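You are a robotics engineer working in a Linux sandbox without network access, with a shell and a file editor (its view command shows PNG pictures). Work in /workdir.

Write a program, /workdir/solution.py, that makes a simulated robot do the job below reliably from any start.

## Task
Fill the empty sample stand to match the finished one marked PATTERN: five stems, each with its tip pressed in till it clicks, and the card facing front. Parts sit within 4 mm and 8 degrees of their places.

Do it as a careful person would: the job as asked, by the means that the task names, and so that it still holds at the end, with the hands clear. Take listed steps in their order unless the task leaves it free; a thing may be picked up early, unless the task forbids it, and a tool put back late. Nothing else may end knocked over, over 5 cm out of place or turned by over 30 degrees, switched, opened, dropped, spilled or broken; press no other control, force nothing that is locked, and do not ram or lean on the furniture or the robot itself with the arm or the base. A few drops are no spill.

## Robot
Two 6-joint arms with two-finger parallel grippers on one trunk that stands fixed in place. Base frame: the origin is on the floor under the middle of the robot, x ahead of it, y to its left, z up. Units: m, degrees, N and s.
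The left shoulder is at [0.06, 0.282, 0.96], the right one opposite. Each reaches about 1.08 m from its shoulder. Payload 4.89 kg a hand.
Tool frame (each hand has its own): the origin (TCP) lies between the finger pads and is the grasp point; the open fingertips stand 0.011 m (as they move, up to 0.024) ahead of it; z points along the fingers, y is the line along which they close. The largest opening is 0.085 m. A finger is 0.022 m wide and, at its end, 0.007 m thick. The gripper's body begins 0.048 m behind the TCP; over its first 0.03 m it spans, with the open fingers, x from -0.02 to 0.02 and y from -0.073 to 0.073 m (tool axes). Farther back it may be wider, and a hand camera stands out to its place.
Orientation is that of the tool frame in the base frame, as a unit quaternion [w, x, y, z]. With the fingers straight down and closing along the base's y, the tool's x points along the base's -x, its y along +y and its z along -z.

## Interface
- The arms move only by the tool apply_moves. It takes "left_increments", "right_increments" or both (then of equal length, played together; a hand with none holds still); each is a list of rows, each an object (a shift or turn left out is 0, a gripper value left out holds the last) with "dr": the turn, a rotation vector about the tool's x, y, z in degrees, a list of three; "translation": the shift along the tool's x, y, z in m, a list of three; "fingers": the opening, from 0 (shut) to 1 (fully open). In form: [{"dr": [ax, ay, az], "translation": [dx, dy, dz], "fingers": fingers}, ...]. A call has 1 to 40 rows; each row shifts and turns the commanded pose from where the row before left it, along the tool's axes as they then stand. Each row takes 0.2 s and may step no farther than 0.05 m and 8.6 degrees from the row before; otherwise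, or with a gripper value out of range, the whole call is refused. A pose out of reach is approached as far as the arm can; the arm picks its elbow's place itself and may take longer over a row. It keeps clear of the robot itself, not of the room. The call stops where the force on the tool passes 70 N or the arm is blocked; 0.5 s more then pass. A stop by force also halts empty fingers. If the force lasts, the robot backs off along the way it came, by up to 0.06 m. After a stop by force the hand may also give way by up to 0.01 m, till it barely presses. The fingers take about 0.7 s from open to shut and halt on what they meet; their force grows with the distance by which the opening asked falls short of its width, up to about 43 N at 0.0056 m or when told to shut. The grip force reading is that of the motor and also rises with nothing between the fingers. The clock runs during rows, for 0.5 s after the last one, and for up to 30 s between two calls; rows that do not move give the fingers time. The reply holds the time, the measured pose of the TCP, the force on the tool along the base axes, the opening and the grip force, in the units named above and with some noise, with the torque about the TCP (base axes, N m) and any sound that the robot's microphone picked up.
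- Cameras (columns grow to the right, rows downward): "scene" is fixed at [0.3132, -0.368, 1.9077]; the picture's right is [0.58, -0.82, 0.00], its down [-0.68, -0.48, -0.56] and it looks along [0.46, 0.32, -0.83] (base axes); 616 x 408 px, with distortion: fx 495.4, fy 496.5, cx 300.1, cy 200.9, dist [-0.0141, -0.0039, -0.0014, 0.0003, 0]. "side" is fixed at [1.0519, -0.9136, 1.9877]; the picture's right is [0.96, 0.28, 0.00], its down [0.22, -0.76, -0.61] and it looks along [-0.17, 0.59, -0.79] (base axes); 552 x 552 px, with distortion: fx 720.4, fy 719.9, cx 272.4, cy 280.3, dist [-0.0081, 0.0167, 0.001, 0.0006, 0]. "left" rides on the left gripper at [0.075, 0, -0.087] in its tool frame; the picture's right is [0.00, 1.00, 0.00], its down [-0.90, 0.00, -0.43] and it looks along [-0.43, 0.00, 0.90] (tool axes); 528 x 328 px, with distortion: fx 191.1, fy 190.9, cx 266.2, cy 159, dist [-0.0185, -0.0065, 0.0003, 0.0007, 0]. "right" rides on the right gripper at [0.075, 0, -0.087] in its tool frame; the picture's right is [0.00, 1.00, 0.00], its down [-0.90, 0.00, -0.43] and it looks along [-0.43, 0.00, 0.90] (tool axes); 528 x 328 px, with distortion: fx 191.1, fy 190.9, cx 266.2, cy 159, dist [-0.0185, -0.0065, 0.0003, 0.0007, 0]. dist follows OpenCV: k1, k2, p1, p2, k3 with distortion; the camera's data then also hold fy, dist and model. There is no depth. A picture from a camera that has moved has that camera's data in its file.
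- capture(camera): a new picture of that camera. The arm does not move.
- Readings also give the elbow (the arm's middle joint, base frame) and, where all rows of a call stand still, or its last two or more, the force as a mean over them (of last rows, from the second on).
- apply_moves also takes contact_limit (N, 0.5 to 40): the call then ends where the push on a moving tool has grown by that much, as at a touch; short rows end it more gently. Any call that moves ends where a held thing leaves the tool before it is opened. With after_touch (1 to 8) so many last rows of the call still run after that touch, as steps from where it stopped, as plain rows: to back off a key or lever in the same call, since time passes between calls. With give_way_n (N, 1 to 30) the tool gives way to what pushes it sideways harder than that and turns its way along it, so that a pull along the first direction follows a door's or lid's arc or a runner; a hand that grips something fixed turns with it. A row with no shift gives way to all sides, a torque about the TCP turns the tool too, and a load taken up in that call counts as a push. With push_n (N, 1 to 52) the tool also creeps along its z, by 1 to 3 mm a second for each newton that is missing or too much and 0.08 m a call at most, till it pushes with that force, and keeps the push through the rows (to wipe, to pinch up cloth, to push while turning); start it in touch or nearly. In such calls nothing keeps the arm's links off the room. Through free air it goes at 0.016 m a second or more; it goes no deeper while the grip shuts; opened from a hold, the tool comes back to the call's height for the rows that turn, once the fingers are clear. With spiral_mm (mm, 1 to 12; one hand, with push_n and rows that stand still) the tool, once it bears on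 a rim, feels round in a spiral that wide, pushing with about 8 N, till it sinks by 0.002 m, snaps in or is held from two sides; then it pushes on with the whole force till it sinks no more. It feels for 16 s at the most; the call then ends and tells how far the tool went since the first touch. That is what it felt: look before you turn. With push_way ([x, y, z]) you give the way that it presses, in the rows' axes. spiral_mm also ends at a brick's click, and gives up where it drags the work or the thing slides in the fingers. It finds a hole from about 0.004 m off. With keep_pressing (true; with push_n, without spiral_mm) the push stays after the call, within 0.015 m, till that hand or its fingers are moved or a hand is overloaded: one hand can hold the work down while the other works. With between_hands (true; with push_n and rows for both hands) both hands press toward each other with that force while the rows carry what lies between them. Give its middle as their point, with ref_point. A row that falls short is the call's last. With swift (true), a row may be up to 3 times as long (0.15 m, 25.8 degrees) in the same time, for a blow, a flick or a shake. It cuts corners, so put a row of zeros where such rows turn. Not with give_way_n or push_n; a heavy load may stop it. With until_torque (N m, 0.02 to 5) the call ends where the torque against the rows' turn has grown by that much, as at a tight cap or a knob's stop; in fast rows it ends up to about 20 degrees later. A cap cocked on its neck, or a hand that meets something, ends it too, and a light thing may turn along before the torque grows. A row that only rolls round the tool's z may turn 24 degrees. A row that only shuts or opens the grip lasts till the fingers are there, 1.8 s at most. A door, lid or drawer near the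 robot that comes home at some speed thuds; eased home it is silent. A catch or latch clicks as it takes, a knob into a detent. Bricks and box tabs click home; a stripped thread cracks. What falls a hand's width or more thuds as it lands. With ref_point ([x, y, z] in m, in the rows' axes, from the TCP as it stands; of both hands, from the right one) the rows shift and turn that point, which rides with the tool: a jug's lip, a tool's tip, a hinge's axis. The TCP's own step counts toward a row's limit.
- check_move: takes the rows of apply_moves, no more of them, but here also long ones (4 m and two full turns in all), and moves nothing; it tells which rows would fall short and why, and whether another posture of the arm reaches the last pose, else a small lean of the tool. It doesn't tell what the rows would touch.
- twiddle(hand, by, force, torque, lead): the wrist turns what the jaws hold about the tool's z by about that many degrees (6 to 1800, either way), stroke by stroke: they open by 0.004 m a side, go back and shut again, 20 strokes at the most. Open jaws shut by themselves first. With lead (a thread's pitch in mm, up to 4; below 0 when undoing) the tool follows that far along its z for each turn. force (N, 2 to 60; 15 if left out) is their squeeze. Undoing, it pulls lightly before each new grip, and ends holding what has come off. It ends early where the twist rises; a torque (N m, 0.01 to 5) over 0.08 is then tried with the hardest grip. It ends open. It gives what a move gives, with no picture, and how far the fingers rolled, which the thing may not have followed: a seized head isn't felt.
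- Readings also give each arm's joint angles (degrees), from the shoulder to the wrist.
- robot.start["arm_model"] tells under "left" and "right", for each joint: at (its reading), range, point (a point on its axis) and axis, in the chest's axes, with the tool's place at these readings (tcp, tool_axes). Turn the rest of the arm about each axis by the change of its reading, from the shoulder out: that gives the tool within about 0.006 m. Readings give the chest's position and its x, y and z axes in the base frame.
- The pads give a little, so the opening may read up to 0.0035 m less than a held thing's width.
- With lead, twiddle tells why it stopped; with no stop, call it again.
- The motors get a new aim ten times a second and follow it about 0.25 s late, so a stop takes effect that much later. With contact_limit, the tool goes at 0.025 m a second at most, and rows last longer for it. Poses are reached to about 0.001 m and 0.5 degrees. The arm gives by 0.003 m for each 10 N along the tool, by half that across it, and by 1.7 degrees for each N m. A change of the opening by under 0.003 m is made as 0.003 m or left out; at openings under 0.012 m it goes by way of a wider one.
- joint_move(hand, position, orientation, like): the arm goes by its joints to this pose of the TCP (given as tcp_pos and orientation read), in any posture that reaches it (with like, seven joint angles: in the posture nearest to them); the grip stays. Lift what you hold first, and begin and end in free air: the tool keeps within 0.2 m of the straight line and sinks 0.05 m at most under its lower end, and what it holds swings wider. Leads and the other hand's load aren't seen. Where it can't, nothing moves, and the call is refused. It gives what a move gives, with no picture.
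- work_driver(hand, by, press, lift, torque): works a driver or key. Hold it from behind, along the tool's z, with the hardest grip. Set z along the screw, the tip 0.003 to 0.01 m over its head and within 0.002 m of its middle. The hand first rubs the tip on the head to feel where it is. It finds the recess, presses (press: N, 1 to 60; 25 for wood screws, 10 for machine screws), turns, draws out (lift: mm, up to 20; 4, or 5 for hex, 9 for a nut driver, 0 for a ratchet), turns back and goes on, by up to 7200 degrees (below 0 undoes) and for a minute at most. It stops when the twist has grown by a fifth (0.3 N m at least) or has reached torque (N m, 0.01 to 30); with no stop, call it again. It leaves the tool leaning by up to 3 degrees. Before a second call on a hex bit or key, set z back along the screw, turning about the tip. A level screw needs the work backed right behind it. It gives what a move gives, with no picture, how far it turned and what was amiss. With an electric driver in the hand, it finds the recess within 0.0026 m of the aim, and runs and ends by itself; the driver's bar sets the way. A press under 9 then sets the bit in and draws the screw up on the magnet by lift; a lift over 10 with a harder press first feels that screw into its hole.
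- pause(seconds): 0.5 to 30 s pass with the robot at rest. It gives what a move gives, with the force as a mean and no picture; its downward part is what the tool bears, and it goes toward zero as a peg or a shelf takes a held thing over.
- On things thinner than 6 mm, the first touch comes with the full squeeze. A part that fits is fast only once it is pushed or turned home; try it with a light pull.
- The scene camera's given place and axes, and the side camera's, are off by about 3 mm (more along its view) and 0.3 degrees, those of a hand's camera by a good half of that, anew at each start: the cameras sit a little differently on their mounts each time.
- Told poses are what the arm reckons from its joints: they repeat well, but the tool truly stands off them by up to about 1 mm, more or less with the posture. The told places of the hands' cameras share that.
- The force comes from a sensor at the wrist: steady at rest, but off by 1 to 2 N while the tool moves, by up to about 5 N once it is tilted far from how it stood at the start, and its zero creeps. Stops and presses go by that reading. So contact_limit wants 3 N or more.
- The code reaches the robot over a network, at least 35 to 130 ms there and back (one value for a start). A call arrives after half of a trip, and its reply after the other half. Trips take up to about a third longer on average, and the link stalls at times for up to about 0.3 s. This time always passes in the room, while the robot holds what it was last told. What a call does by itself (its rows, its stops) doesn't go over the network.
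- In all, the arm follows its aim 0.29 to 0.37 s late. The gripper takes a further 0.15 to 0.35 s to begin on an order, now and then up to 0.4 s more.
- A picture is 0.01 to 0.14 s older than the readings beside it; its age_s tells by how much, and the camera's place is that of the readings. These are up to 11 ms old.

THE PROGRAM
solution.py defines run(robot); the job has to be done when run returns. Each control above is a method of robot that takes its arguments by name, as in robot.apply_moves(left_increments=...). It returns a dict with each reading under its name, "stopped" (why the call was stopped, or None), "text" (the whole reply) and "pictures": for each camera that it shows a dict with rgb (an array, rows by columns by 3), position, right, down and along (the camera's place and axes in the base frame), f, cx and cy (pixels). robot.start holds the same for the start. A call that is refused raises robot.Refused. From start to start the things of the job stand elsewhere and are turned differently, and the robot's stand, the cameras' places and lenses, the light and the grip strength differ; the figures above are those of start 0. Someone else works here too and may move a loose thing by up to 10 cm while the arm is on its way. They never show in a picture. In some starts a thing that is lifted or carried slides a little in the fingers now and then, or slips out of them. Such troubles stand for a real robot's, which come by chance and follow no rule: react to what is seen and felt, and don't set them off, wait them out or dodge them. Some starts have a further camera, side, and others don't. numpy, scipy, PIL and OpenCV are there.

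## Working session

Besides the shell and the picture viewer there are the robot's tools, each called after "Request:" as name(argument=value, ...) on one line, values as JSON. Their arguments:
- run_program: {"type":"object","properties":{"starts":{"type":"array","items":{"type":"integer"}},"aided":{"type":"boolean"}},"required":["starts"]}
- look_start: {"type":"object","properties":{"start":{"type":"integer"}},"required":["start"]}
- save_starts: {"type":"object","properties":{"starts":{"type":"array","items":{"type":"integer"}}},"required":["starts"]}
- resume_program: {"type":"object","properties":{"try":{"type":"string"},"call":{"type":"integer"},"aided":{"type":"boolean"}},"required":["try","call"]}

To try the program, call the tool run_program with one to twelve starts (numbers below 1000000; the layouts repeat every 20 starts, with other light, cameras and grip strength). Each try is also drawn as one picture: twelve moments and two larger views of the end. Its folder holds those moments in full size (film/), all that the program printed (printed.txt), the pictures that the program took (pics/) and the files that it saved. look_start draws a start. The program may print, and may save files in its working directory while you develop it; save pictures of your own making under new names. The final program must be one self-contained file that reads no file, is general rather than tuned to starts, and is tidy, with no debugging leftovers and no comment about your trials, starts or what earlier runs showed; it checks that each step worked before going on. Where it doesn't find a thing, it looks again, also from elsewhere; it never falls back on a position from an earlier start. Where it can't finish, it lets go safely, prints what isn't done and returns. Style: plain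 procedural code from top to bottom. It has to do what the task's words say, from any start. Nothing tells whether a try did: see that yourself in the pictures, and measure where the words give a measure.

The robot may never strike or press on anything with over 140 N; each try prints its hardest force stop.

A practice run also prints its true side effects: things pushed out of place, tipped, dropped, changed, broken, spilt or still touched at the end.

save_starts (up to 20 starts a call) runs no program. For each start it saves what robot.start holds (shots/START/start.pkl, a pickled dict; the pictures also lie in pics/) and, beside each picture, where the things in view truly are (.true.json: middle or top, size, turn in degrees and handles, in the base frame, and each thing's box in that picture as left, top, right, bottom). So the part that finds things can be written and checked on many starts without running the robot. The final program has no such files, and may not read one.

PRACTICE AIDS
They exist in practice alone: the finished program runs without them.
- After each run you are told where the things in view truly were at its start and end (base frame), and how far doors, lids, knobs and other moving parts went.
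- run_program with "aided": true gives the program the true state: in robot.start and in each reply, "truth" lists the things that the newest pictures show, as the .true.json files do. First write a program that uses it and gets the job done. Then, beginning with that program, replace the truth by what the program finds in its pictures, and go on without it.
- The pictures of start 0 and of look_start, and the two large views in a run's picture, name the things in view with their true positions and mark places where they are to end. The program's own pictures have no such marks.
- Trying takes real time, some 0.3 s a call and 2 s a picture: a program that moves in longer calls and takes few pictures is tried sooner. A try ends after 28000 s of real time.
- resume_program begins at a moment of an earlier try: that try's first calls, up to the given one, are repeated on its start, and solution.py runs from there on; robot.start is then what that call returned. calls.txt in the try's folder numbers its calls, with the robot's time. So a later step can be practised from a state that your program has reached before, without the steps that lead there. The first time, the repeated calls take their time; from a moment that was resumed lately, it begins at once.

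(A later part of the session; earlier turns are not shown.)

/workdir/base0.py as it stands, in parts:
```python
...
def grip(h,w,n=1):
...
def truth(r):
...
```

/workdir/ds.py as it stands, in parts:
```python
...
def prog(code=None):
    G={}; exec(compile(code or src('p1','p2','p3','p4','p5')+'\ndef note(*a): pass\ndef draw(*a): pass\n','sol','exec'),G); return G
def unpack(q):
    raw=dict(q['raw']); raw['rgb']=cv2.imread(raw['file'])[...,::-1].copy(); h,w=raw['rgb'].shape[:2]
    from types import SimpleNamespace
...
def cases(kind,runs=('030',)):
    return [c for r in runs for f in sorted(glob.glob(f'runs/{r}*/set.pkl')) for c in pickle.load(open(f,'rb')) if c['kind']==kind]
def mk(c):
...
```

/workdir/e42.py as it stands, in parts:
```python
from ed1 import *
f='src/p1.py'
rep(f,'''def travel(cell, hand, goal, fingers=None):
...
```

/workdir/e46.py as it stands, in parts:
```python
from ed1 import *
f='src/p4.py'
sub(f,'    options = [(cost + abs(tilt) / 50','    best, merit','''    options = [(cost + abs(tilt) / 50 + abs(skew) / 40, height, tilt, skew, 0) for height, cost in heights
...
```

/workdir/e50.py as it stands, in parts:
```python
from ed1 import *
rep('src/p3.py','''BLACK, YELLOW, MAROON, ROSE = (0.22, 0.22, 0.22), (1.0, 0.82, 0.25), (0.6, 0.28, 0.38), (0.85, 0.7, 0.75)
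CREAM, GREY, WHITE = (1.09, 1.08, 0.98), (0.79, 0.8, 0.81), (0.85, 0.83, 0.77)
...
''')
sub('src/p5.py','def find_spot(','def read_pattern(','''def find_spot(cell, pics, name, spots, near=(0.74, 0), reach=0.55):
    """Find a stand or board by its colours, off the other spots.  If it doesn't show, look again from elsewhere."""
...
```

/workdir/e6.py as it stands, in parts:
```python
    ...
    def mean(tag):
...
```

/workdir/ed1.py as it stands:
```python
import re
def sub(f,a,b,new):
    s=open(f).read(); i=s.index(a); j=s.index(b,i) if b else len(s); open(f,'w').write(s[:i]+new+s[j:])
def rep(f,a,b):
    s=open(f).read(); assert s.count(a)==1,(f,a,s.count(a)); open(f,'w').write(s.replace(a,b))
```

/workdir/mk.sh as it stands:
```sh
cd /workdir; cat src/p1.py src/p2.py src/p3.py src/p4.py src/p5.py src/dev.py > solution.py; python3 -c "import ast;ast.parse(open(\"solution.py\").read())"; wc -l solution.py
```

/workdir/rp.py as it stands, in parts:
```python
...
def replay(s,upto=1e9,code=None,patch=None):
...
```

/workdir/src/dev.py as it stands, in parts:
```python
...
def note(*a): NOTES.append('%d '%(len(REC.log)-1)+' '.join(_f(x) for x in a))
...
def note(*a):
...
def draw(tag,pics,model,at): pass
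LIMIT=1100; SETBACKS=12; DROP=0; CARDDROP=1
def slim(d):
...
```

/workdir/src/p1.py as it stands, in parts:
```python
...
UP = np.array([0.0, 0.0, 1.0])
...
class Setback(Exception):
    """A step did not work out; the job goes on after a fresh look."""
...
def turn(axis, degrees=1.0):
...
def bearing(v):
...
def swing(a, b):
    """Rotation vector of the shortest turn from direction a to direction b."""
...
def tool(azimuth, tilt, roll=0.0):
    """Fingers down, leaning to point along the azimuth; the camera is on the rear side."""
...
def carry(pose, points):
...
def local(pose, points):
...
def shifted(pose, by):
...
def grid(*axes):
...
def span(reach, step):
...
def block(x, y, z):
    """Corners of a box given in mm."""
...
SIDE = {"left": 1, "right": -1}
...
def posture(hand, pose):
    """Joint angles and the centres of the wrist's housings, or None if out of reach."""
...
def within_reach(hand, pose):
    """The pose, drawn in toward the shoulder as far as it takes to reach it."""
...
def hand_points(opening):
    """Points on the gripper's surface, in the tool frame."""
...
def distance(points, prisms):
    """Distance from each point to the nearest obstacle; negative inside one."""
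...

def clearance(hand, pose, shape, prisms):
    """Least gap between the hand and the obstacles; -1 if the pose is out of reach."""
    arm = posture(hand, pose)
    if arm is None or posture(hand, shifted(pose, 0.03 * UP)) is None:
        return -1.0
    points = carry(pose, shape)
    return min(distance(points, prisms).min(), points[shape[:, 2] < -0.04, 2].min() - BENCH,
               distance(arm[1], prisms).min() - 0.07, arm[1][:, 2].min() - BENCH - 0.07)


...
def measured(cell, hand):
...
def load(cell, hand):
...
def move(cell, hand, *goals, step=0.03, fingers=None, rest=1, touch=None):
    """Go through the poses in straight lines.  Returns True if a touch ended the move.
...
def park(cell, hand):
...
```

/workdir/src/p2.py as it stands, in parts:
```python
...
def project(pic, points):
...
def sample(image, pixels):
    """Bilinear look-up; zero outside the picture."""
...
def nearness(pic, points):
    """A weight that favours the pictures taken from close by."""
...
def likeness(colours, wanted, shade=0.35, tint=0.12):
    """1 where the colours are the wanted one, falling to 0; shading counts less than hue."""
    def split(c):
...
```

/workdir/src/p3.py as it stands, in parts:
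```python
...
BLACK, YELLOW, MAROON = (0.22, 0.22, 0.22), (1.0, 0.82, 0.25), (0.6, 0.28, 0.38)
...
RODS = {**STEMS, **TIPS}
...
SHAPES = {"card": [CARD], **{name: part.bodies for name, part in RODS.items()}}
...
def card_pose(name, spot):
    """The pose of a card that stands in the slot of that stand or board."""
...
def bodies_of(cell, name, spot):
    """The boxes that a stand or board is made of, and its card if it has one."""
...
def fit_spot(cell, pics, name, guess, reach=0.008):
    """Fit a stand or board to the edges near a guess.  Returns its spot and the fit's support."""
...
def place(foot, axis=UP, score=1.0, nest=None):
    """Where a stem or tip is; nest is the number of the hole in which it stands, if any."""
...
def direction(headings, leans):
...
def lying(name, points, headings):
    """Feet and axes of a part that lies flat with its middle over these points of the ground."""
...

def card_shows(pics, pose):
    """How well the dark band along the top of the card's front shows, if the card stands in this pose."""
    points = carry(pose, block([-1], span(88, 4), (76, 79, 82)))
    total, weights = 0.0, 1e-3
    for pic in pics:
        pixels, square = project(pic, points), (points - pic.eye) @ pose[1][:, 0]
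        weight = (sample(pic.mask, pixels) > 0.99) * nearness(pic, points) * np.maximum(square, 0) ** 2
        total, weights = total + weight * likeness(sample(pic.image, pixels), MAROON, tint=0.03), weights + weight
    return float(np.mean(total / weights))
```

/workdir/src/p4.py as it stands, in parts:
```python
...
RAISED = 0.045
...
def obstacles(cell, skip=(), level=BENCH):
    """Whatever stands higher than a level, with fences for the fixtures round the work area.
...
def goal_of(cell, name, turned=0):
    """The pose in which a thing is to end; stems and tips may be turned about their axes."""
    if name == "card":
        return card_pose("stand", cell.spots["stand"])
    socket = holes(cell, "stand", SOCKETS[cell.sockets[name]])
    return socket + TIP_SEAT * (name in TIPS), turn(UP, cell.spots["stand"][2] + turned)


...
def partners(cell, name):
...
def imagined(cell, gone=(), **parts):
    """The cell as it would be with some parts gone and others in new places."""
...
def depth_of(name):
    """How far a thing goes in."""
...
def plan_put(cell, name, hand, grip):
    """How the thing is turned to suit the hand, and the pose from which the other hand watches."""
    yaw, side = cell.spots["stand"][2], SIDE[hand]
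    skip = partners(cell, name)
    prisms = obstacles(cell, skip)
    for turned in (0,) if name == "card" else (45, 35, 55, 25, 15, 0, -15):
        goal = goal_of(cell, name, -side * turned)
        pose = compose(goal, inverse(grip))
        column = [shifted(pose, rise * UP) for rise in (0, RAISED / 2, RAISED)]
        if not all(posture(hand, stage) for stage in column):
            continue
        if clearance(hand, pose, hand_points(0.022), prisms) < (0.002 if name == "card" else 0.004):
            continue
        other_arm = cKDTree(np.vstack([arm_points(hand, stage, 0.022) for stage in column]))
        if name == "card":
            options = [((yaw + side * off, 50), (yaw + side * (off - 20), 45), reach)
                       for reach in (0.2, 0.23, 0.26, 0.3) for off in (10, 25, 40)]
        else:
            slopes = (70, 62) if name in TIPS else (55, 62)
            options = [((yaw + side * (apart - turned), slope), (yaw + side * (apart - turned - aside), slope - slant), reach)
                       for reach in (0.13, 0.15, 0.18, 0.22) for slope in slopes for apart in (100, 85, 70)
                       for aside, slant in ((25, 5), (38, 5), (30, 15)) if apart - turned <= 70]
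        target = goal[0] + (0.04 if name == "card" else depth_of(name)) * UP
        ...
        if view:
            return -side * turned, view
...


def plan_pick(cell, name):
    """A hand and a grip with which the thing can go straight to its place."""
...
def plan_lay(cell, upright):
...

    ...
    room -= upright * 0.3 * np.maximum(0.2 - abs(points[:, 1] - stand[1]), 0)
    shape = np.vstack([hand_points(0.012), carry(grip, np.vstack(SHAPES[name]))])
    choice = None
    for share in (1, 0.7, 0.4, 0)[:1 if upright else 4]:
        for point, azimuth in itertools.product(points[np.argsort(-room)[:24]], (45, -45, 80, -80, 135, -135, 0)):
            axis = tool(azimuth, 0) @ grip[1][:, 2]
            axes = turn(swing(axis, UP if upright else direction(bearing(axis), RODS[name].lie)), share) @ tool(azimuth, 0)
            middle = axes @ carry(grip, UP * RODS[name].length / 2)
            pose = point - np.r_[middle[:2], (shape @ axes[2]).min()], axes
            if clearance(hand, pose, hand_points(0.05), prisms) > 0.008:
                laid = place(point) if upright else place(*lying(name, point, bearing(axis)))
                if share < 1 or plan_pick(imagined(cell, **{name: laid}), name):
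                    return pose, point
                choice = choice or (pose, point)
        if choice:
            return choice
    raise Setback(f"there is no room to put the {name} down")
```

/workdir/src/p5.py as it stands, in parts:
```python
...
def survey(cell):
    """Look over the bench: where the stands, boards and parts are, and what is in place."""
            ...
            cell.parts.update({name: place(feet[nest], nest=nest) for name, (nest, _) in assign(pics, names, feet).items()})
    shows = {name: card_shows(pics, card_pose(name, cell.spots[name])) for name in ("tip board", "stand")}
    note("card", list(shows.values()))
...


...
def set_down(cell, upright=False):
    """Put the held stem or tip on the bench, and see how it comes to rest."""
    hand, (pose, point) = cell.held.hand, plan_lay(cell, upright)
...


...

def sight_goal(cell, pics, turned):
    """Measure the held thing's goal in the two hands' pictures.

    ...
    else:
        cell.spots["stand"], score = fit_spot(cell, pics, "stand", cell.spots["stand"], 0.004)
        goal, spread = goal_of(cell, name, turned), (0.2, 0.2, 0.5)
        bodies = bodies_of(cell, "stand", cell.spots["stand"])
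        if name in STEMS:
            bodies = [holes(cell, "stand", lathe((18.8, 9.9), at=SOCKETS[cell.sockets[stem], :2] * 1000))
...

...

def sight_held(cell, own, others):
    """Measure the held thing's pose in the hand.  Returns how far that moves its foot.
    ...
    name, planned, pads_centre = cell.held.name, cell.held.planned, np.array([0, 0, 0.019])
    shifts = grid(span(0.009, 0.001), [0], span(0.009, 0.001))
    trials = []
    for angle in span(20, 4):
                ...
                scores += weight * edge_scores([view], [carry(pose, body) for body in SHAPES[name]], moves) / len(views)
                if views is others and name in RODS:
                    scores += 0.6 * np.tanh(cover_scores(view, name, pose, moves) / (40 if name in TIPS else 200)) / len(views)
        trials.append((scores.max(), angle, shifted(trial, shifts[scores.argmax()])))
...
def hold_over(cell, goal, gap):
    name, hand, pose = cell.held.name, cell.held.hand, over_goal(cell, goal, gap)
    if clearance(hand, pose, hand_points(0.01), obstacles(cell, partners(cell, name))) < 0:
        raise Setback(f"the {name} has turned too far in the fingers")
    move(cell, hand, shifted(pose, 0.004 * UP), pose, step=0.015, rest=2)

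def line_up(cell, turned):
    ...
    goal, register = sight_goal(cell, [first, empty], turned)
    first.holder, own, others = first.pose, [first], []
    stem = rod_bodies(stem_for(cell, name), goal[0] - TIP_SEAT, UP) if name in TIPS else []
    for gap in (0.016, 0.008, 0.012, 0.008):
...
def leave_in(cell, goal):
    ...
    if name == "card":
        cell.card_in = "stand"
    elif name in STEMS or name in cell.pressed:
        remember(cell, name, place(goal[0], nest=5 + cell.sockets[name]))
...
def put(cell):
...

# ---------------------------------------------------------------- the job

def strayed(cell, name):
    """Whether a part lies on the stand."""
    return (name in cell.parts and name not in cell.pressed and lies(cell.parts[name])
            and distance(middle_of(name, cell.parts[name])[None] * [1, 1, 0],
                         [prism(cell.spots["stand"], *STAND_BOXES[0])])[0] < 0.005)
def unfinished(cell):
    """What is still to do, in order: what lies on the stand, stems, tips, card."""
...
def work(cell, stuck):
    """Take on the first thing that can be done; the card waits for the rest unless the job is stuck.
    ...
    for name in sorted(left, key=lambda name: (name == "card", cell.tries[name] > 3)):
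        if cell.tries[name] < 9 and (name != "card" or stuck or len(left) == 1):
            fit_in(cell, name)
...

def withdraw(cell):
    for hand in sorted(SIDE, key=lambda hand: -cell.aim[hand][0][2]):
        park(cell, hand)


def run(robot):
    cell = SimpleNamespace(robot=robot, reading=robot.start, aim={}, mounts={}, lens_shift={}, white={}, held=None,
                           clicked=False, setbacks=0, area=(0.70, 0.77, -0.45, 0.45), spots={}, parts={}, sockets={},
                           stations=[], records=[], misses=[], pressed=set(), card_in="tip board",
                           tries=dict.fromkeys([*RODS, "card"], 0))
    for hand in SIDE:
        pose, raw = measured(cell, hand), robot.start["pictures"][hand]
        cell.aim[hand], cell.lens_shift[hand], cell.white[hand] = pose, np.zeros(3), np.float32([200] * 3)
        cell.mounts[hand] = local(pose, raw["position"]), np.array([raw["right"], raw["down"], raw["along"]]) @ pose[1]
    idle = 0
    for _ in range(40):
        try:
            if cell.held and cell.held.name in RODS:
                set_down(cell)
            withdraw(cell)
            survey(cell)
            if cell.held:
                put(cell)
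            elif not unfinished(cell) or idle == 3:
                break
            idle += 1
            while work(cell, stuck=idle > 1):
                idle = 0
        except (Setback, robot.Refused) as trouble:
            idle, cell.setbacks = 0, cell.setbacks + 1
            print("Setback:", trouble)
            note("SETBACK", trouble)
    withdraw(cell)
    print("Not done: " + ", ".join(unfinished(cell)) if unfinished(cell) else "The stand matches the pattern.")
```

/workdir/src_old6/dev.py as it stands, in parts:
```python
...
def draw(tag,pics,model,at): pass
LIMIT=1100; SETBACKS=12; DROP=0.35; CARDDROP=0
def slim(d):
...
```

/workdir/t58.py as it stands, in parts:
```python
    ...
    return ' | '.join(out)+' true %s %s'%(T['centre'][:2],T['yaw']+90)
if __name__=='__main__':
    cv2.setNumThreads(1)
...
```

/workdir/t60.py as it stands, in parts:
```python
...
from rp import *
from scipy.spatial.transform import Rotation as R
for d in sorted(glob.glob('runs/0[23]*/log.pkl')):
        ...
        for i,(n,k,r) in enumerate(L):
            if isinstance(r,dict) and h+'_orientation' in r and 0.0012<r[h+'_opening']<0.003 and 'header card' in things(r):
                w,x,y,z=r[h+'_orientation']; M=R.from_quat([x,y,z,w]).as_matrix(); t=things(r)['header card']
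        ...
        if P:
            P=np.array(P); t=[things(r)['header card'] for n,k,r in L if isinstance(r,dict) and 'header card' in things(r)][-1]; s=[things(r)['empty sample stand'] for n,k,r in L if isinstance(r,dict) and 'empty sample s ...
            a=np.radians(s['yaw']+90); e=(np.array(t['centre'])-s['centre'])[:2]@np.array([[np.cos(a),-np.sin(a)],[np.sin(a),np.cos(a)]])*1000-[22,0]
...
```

View /workdir/v/a.png

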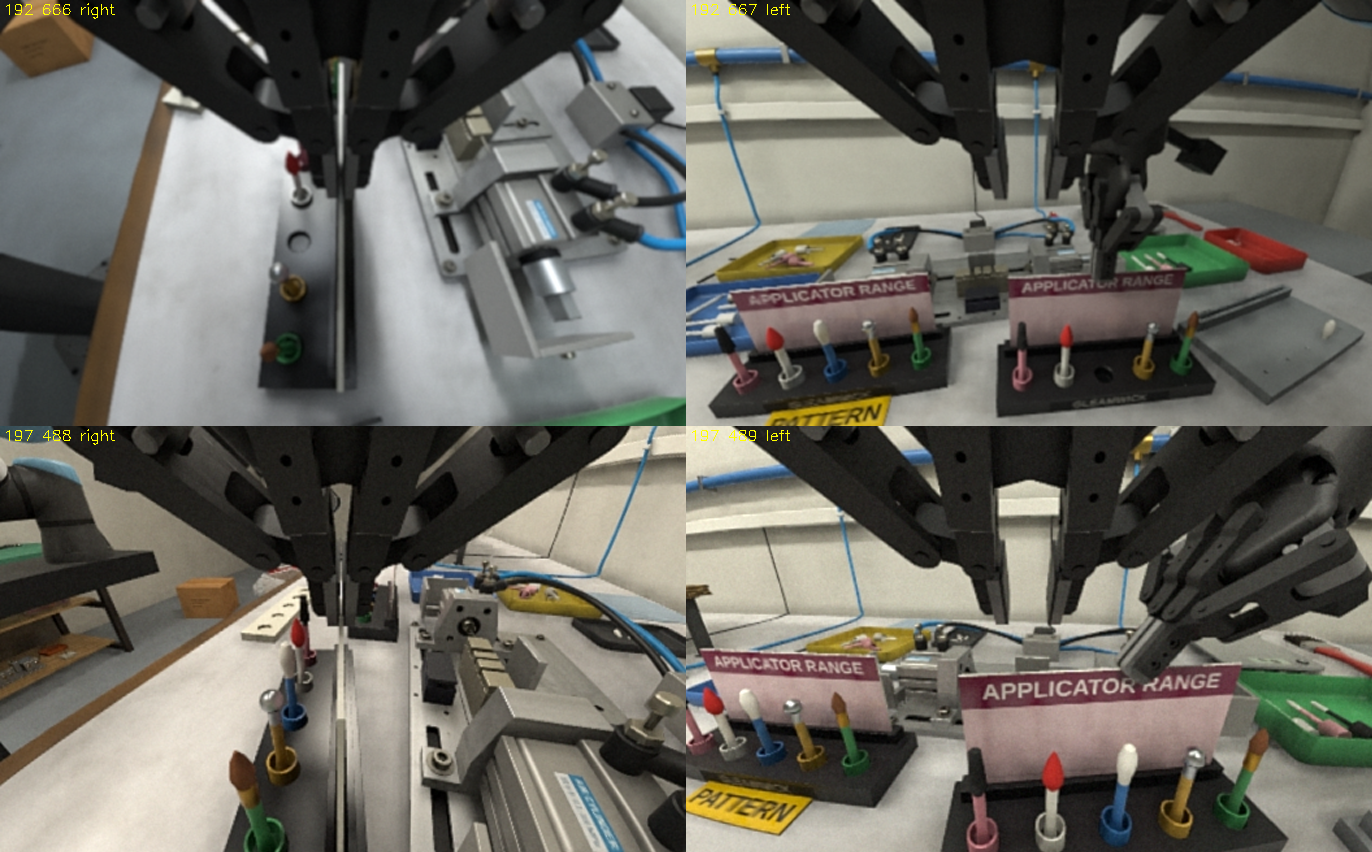

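```bash
cd /workdir && cat > e51.py <<'E'
from ed1 import *
rep('src/p1.py','''def clearance(hand, pose, shape, prisms):
    """Least gap between the hand and the obstacles; -1 if the pose is out of reach."""
    arm = posture(hand, pose)
    if arm is None or posture(hand, shifted(pose, 0.03 * UP)) is None:
''','''def clearance(hand, pose, shape, prisms, headroom=0.03):
    """Least gap between the hand and the obstacles; -1 if the pose, or that much above it, is out of reach."""
    arm = posture(hand, pose)
    if arm is None or posture(hand, shifted(pose, headroom * UP)) is None:
''')
rep('src/p5.py','''obstacles(cell, partners(cell, name))) < 0:''','''obstacles(cell, partners(cell, name)), 0) < 0:''')
rep('src/p5.py','''    move(cell, hand, shifted(pose, 0.004 * UP), pose, step=0.015, rest=2)''','''    move(cell, hand, within_reach(hand, shifted(pose, 0.004 * UP)), pose, step=0.015, rest=2)''')
rep('src/p4.py','''        column = [shifted(pose, rise * UP) for rise in (0, RAISED / 2, RAISED)]''','''        column = [shifted(pose, rise * UP) for rise in np.linspace(0, depth_of(name) + RAISED, 3)]''')
rep('src/p4.py','''        return card_pose("stand", cell.spots["stand"])''','''        return card_pose(cell.card_to, cell.spots[cell.card_to])''')
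sub('src/p3.py','def card_shows(',None,'''def card_shows(pics, pose, shifts=np.zeros((1, 3))):
    """For each shift of the card from this pose, how well the dark band along the top of its front shows."""
    points = carry(pose, block([-1], span(88, 8), (71, 75, 79, 83, 86))) + shifts[:, None]
    total, weights = 0.0, 1e-3
    for pic in pics:
        pixels, square = project(pic, points), (points - pic.eye) @ pose[1][:, 0]
        weight = (sample(pic.mask, pixels) > 0.99) * nearness(pic, points) * np.maximum(square, 0) ** 2
        total, weights = total + weight * likeness(sample(pic.image, pixels), MAROON, tint=0.03), weights + weight
    return (total / weights).mean(1)
''')
rep('src/p5.py','card_shows(pics, card_pose(name, cell.spots[name])) for','card_shows(pics, card_pose(name, cell.spots[name]))[0] for')
rep('src/p5.py','''        cell.spots["stand"], score = fit_spot(cell, pics, "stand", cell.spots["stand"], 0.004)
        goal, spread = goal_of(cell, name, turned), (0.2, 0.2, 0.5)
        bodies = bodies_of(cell, "stand", cell.spots["stand"])
''','''        base = cell.card_to if name == "card" else "stand"
        cell.spots[base], score = fit_spot(cell, pics, base, cell.spots[base], 0.004)
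        goal, spread = goal_of(cell, name, turned), (0.2, 0.2, 0.5)
        bodies = bodies_of(cell, base, cell.spots[base])
''')
rep('src/p5.py','''    shifts = grid(span(0.009, 0.001), [0], span(0.009, 0.001))
    trials = []''','''    steps = span(0.016, 0.0016) if name == "card" else span(0.009, 0.001)
    shifts, trials = grid(steps, [0], steps), []''')
rep('src/p5.py','''                if views is others and name in RODS:
''','''                if views is others and name == "card":
                    scores += 2 * card_shows([view], pose, moves) / len(views)
                elif views is others:
''')
rep('src/p5.py','''    first.holder, own, others = first.pose, [first], []
''','''    first.holder = empty.holder = first.pose
    own, others = [first], []
    if name == "card":
        sight_held(cell, own, [empty])
''')
rep('src/p5.py','''        cell.card_in = "stand"
''','''        cell.card_in, cell.card_to = cell.card_to, "stand"
''')
rep('src/p5.py','''    """Put the held stem or tip on the bench, and see how it comes to rest."""''','''    """Put the held thing on the bench, and see how it comes to rest."""''')
sub('src/p4.py','    choice = None\n    for share in','    raise Setback(f"there is no room','''    choice = None
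    for share in (1, 0.7, 0.4, 0)[:1 if upright else 4]:
        for point, azimuth in itertools.product(points[np.argsort(-room)[:24]], (45, -45, 80, -80, 135, -135, 0)):
            axis = tool(azimuth, 0) @ grip[1][:, 2]
            wanted = UP if upright else direction(bearing(axis), RODS[name].lie)
            axes = turn(swing(axis, wanted), share) @ tool(azimuth, 0)
            middle = axes @ (thing.min(0) + thing.max(0)) / 2
            pose = point - np.r_[middle[:2], (shape @ axes[2]).min()], axes
            if min(clearance(hand, pose, hand_points(0.05), prisms), distance(carry(pose, thing), prisms).min()) > 0.008:
                laid = place(point) if upright else place(*lying(name, point, bearing(axis)))
                if share < 1 or name == "card" or plan_pick(imagined(cell, **{name: laid}), name):
                    return pose, point
                choice = choice or (pose, point)
        if choice:
            return choice
''')
rep('src/p4.py','''    shape = np.vstack([hand_points(0.012), carry(grip, np.vstack(SHAPES[name]))])
''','''    thing = carry(grip, np.vstack(SHAPES[name]))
    shape = np.vstack([hand_points(0.012), thing])
''')
sub('src/p5.py','def withdraw(cell):',None,'''def withdraw(cell):
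    for hand in sorted(SIDE, key=lambda hand: -cell.aim[hand][0][2]):
        park(cell, hand)


def retry_card(cell):
    """Try the stand again with the held card; every other time, give it back to its board for a new grip."""
    cell.tries["card"] += 1
    cell.card_to = "tip board" if cell.tries["card"] % 2 else "stand"
    put(cell)


def run(robot):
    cell = SimpleNamespace(robot=robot, reading=robot.start, aim={}, mounts={}, lens_shift={}, white={}, held=None,
                           clicked=False, setbacks=0, area=(0.70, 0.77, -0.45, 0.45), spots={}, parts={},
                           sockets={}, stations=[], records=[], misses=[], pressed=set(), card_in="tip board",
                           card_to="stand", tries=dict.fromkeys([*RODS, "card"], 0))
    for hand in SIDE:
        pose, raw = measured(cell, hand), robot.start["pictures"][hand]
        cell.aim[hand], cell.lens_shift[hand], cell.white[hand] = pose, np.zeros(3), np.float32([200] * 3)
        cell.mounts[hand] = local(pose, raw["position"]), np.array([raw["right"], raw["down"], raw["along"]]) @ pose[1]
    idle = 0
    for rounds_left in range(40, 0, -1):
        try:
            if cell.held and (cell.held.name in RODS or cell.tries["card"] >= MOST_TRIES or rounds_left < 5):
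                set_down(cell, upright=cell.held.name == "card")
            withdraw(cell)
            survey(cell)
            if cell.held:
                retry_card(cell)
            elif not unfinished(cell) or idle == 3 or rounds_left < 5:
                withdraw(cell)
                break
            idle, cell.card_to = idle + 1, "stand"
            while work(cell, stuck=idle > 1):
                idle = 0
        except (Setback, robot.Refused) as trouble:
            idle, cell.setbacks = 0, cell.setbacks + 1
            print("Setback:", trouble)
            note("SETBACK", trouble)
    print("Not done: " + ", ".join(unfinished(cell)) if unfinished(cell) else "The stand matches the pattern.")
''')
rep('src/p5.py','cell.card_in, cell.card_to = cell.card_to, "stand"','cell.card_in = cell.card_to')
rep('src/p5.py','if cell.tries[name] < 9 and','if cell.tries[name] < MOST_TRIES and')
rep('src/p5.py','''# ---------------------------------------------------------------- the job

''','''# ---------------------------------------------------------------- the job

MOST_TRIES = 9


''')
E
python3 e51.py; cat > t62.py <<'E'
# card: sight_held with the present code on recorded pictures
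from ds import *
import multiprocessing as mp
new=src('p1','p2','p3','p4','p5')+'\ndef draw(*a): pass\n'
def one(d):
    N=prog(new); out=[]; N['note']=lambda *a: out.append('%.2f %s %s'%(a[2],a[5].round(1),a[6].round(1)) if len(a)>3 else str(a))
    def patch(G):
        sg=G['sight_goal']; sh=G['sight_held']
        def sight_goal(cell,pics,turned):
            if cell.held.name=='card':
                c=copy.copy(cell); c.held=copy.copy(cell.held); pics[0].holder=pics[1].holder=pics[0].pose
                T=G['REC'].truth['header card']; pl=G['compose'](pics[0].pose,cell.held.planned); out.append('TRUE '+str((G['local'](pl,T['centre'])*1000-[0,0,44]).round(1)))
                try: N['sight_held'](c,pics[:1],pics[1:])
                except Exception as e: out.append(repr(e))
            return sg(cell,pics,turned)
        def sight_held(cell,own,others):
            if cell.held.name=='card' and len(others)==2:
                c=copy.copy(cell); c.held=copy.copy(cell.held); N['sight_held'](c,own,others); raise Stop
            return sh(cell,own,others)
        G.update(sight_goal=sight_goal,sight_held=sight_held,print=lambda *a:None)
    replay(d,patch=patch); return d[-3:]+' '+' | '.join(out)
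if __name__=='__main__':
    cv2.setNumThreads(1)
    for o in mp.Pool(2).imap(one,[d for r in sys.argv[1:] for d in sorted(glob.glob(f'runs/{r}*'))]): print(o,flush=True)
E
export OMP_NUM_THREADS=1 OPENBLAS_NUM_THREADS=1; time python3 t62.py 033_start192 033_start197 033_start196 031_start18[1-7] 031_start19
```

```text
192 TRUE [  0.2   0.9 -15.2] | 1.32 [ -0.3   1.4 -17.5] [ 0.1 -0.1  0.1] | 1.20 [ -1.4   0.3 -17.4] [-0.1  0.5  0.1]
197 TRUE [ -0.2   0.2 -16.1] | 1.56 [ -1.3  -3.7 -15.5] [0.  0.4 0.1] | 1.28 [ -1.5   0.1 -16. ] [-0.2  0.5  0.2]
196 TRUE [-1.2  1.5  0.1] | 1.60 [-1.3  1.3 -2.8] [0.5 0.6 0.1] | TRUE [ -1.4   1.6 -20.9] | 1.11 [  1.8   0.9 -15.9] [-0.2 -1.1  0.1] | 0.98 [ -1.5  -3.6 -19.6] [3.3 1.  0.1]
181 TRUE [ 0.3 -3.   0.1] | 1.43 [ 0.5 -1.6 -5.7] [ 0.6  0.3 -0.1] | 1.54 [-1.  -1.5  0.6] [ 0.6 -0.2  0.4]
182 TRUE [1.1 1.7 0.1] | 1.77 [1.9 1.8 0.4] [ 0.2 -1.3 -0.1] | 1.36 [ 2.1  2.6 -0.3] [ 0.3 -1.4 -0.2]
183 TRUE [ 1.6 -0.2 -0.6] | 1.60 [ 0.9  2.3 -2.5] [ 0.1 -0.7 -0.3] | 1.30 [-1.1 -0.3 -2. ] [ 0.3  0.6 -0.3]
184 TRUE [ 0.6 -2.2 -0.7] | 1.18 [-0.1 -1.5 -1.2] [ 0.4  0.  -0.7] | 1.41 [-0.2 -0.9 -0.6] [ 0.   0.2 -0.2]
185 TRUE [-0.2  1.4  0.4] | 1.44 [ 1.9  1.4 -2.2] [ 0.3 -1.5  0.2] | 1.21 [ 2.1  0.6 -0.7] [ 0.6 -1.5  0.1]
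186 TRUE [-0.5 -5.2 -0.5] | 1.20 [-0.8  1.  -1. ] [-0.1  1.5 -0.2] | 1.38 [-0.6 -5.5 -0.7] [-0.7  0.1 -0. ]
187 TRUE [-0.2 -0.   0.2] | 1.86 [ 2.   0.5 -3. ] [ 0.1 -1.4 -0.1] | 1.90 [ 2.  -0.8 -1.8] [ 0.1 -1.4 -0.1]
198 TRUE [-0.6 -0.   0. ] | 2.07 [-0.1 -1.1 -2. ] [ 0.2 -0.   0.1] | 1.98 [-0.1 -0.2 -1. ] [-0.  -0.   0.1]
199 TRUE [-0.3  0.1  0. ] | 2.01 [-0.3  0.  -2.3] [-0.5  0.   0.2] | 1.87 [-0.7 -0.4 -1.7] [-0.6  0.3  0.1]
real	5m26.606s
user	10m13.469s
sys	0m5.575s
```

```bash
cd /workdir && cat > t63.py <<'E'
# cache the inputs of sight_held for the card
from ds import *
import multiprocessing as mp
def one(d):
    out=[]
    def patch(G):
        sg=G['sight_goal']; sh=G['sight_held']; S={}
        def sight_goal(cell,pics,turned):
            r=sg(cell,pics,turned); S['pics']=pics; S['goal']=r[0]; return r
        def sight_held(cell,own,others):
            if cell.held.name=='card' and len(others)==2:
                out.append(dict(d=d,held=copy.copy(cell.held),own=own,others=others,T=copy.deepcopy(G['REC'].truth),**S)); raise Stop
            return sh(cell,own,others)
        G.update(sight_goal=sight_goal,sight_held=sight_held,print=lambda *a:None,search=G['search'])
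    try: replay(d,patch=patch)
    except Exception as e: print(d,repr(e))
    return out
if __name__=='__main__':
    cv2.setNumThreads(1)
    O=sum(mp.Pool(2).map(one,[d for r in sys.argv[1:] for d in sorted(glob.glob(f'runs/{r}*'))],1),[]); pickle.dump(O,open('card.pkl','wb')); print(len(O))
E
export OMP_NUM_THREADS=1 OPENBLAS_NUM_THREADS=1; time python3 t63.py 033_start192 033_start197 031 030_start16[035] 030_start17[89]
```

```text
Still running in the background as job /tmp/bash_jobs.1000/ea7e81b1dd28 (pid 10010).
```

```bash
cd /workdir && cat /tmp/bash_jobs.1000/ea7e81b1dd28/stdout | tail -3; cat > t64.py <<'E'
# card: error of the foot relative to the sighted goal, against the truth
from ds import *
from types import SimpleNamespace
C=pickle.load(open('card.pkl','rb')); base=src('p1','p2','p3','p4','p5')+'\ndef draw(*a): pass\ndef note(*a): pass\n'
for v in sys.argv[1:]:
    code=base
    for pair in v.split('@@'):
        if '::' in pair: a,b=pair.split('::'); assert a in code,a; code=code.replace(a,b)
    G=prog(code); E=[]
    for c in C:
        cell=SimpleNamespace(held=copy.copy(c['held'])); G['sight_held'](cell,c['own'],c['others'])
        pose=G['compose'](c['own'][-1].holder,cell.held.grip); s=c['T']['empty sample stand']; t=c['T']['header card']
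        tg=G['card_pose']('stand',(*s['centre'][:2],s['yaw']+90)); true=G['local'](tg,t['centre'])*1000
        plan=G['compose'](c['own'][-1].holder,cell.held.planned)
        foot=true-44*(plan[1][:,2]@c['goal'][1]); est=G['local'](c['goal'],pose[0])*1000
        E.append([*(est-foot),*G['Rotation'].from_matrix(plan[1].T@pose[1]).as_rotvec(degrees=True)])
    E=np.array(E); print(v[:60],'\n rms',np.sqrt((E**2).mean(0)),'mean',E.mean(0),'\n x',E[:,0].round(1),'\n y',E[:,1].round(1))
E
python3 t64.py base 'SHAPES = {"card": [CARD]::SHAPES = {"card": [block((-1,1),(-95,95),(0,88))]' 'spread = (0.001, 0.001, 0.001, 2, 2, 1 if name == "card" else 0.01)::spread=(0.001,0.001,0.001,2,0.1,0.1)'  'SHAPES = {"card": [CARD]::SHAPES = {"card": [block((-1,1),(-95,95),(0,88))]@@spread = (0.001, 0.001, 0.001, 2, 2, 1 if name == "card" else 0.01)::spread=(0.001,0.001,0.001,2,0.1,0.1)'
```

```text
17
base 
 rms [1.199 0.629 0.831 0.409 0.771 0.168] mean [ 0.218  0.157  0.462  0.049 -0.058  0.02 ] 
 x [-1.   0.   0.1 -0.2  2.5  0.3  0.1  1.9 -0.   2.  -0.1 -0.4 -0.  -1.2  2.1 -1.1 -1.5] 
 y [ 0.6 -1.   0.1  0.2  1.3 -0.1  0.2 -0.4  0.3  0.7  0.7  0.1  0.9 -0.3 -1.1  0.1  0.4]
SHAPES = {"card": [CARD]::SHAPES = {"card": [block((-1,1),(- 
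 rms [0.863 0.666 0.981 0.499 0.586 0.229] mean [ 0.429 -0.185 -0.526 -0.18   0.097 -0.151] 
 x [-1.   1.8 -0.   0.8  0.6  0.1  0.9  0.1  1.   0.3  0.3  0.8  1.  -1.4  0.4  1.1  0.6] 
 y [ 1.3 -1.4 -0.5 -0.1 -0.8 -0.6 -0.1 -0.6 -0.   0.5  0.6  0.2 -0.3 -0.3 -1.2  0.1  0.1]
spread = (0.001, 0.001, 0.001, 2, 2, 1 if name == "card" els 
 rms [0.541 0.714 0.831 0.352 0.319 0.118] mean [-0.201  0.157  0.566  0.006  0.215  0.026] 
 x [-0.6  0.3  0.1 -0.   0.1  0.3  0.  -0.4 -0.  -0.1 -0.1 -0.1 -0.1 -1.   0.4 -0.9 -1.5] 
 y [ 0.6 -1.   0.2  0.1  1.8 -0.2  0.2 -0.5  0.3  0.5  0.7  0.1  0.9 -0.3 -1.3  0.2  0.4]
SHAPES = {"card": [CARD]::SHAPES = {"card": [block((-1,1),(- 
 rms [0.718 0.834 0.81  0.528 0.116 0.152] mean [ 0.588 -0.292 -0.406 -0.145 -0.062 -0.109] 
 x [ 0.7  1.2  1.1  0.7  0.5  1.2  0.7 -0.   0.9  0.2  0.2  0.5  0.9  0.6  0.3  0.3 -0.3] 
 y [ 1.7 -1.4 -0.5 -0.1 -0.8 -0.8 -0.  -0.7 -0.   0.5  0.6  0.1 -1.  -1.4 -1.2 -0.1  0.1]
```

```bash
cd /workdir && python3 - <<'E'
from ed1 import *
rep('src/p5.py','''    spread = (0.001, 0.001, 0.001, 2, 2, 1 if name == "card" else 0.01)''','''    spread = (0.001, 0.001, 0.001, 2, 0.1, 0.1) if name == "card" else (0.001, 0.001, 0.001, 2, 2, 0.01)''')
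rep('src/dev.py','CARDDROP=1','CARDDROP=0')
E
sh mk.sh
```

```text
2056 solution.py
```

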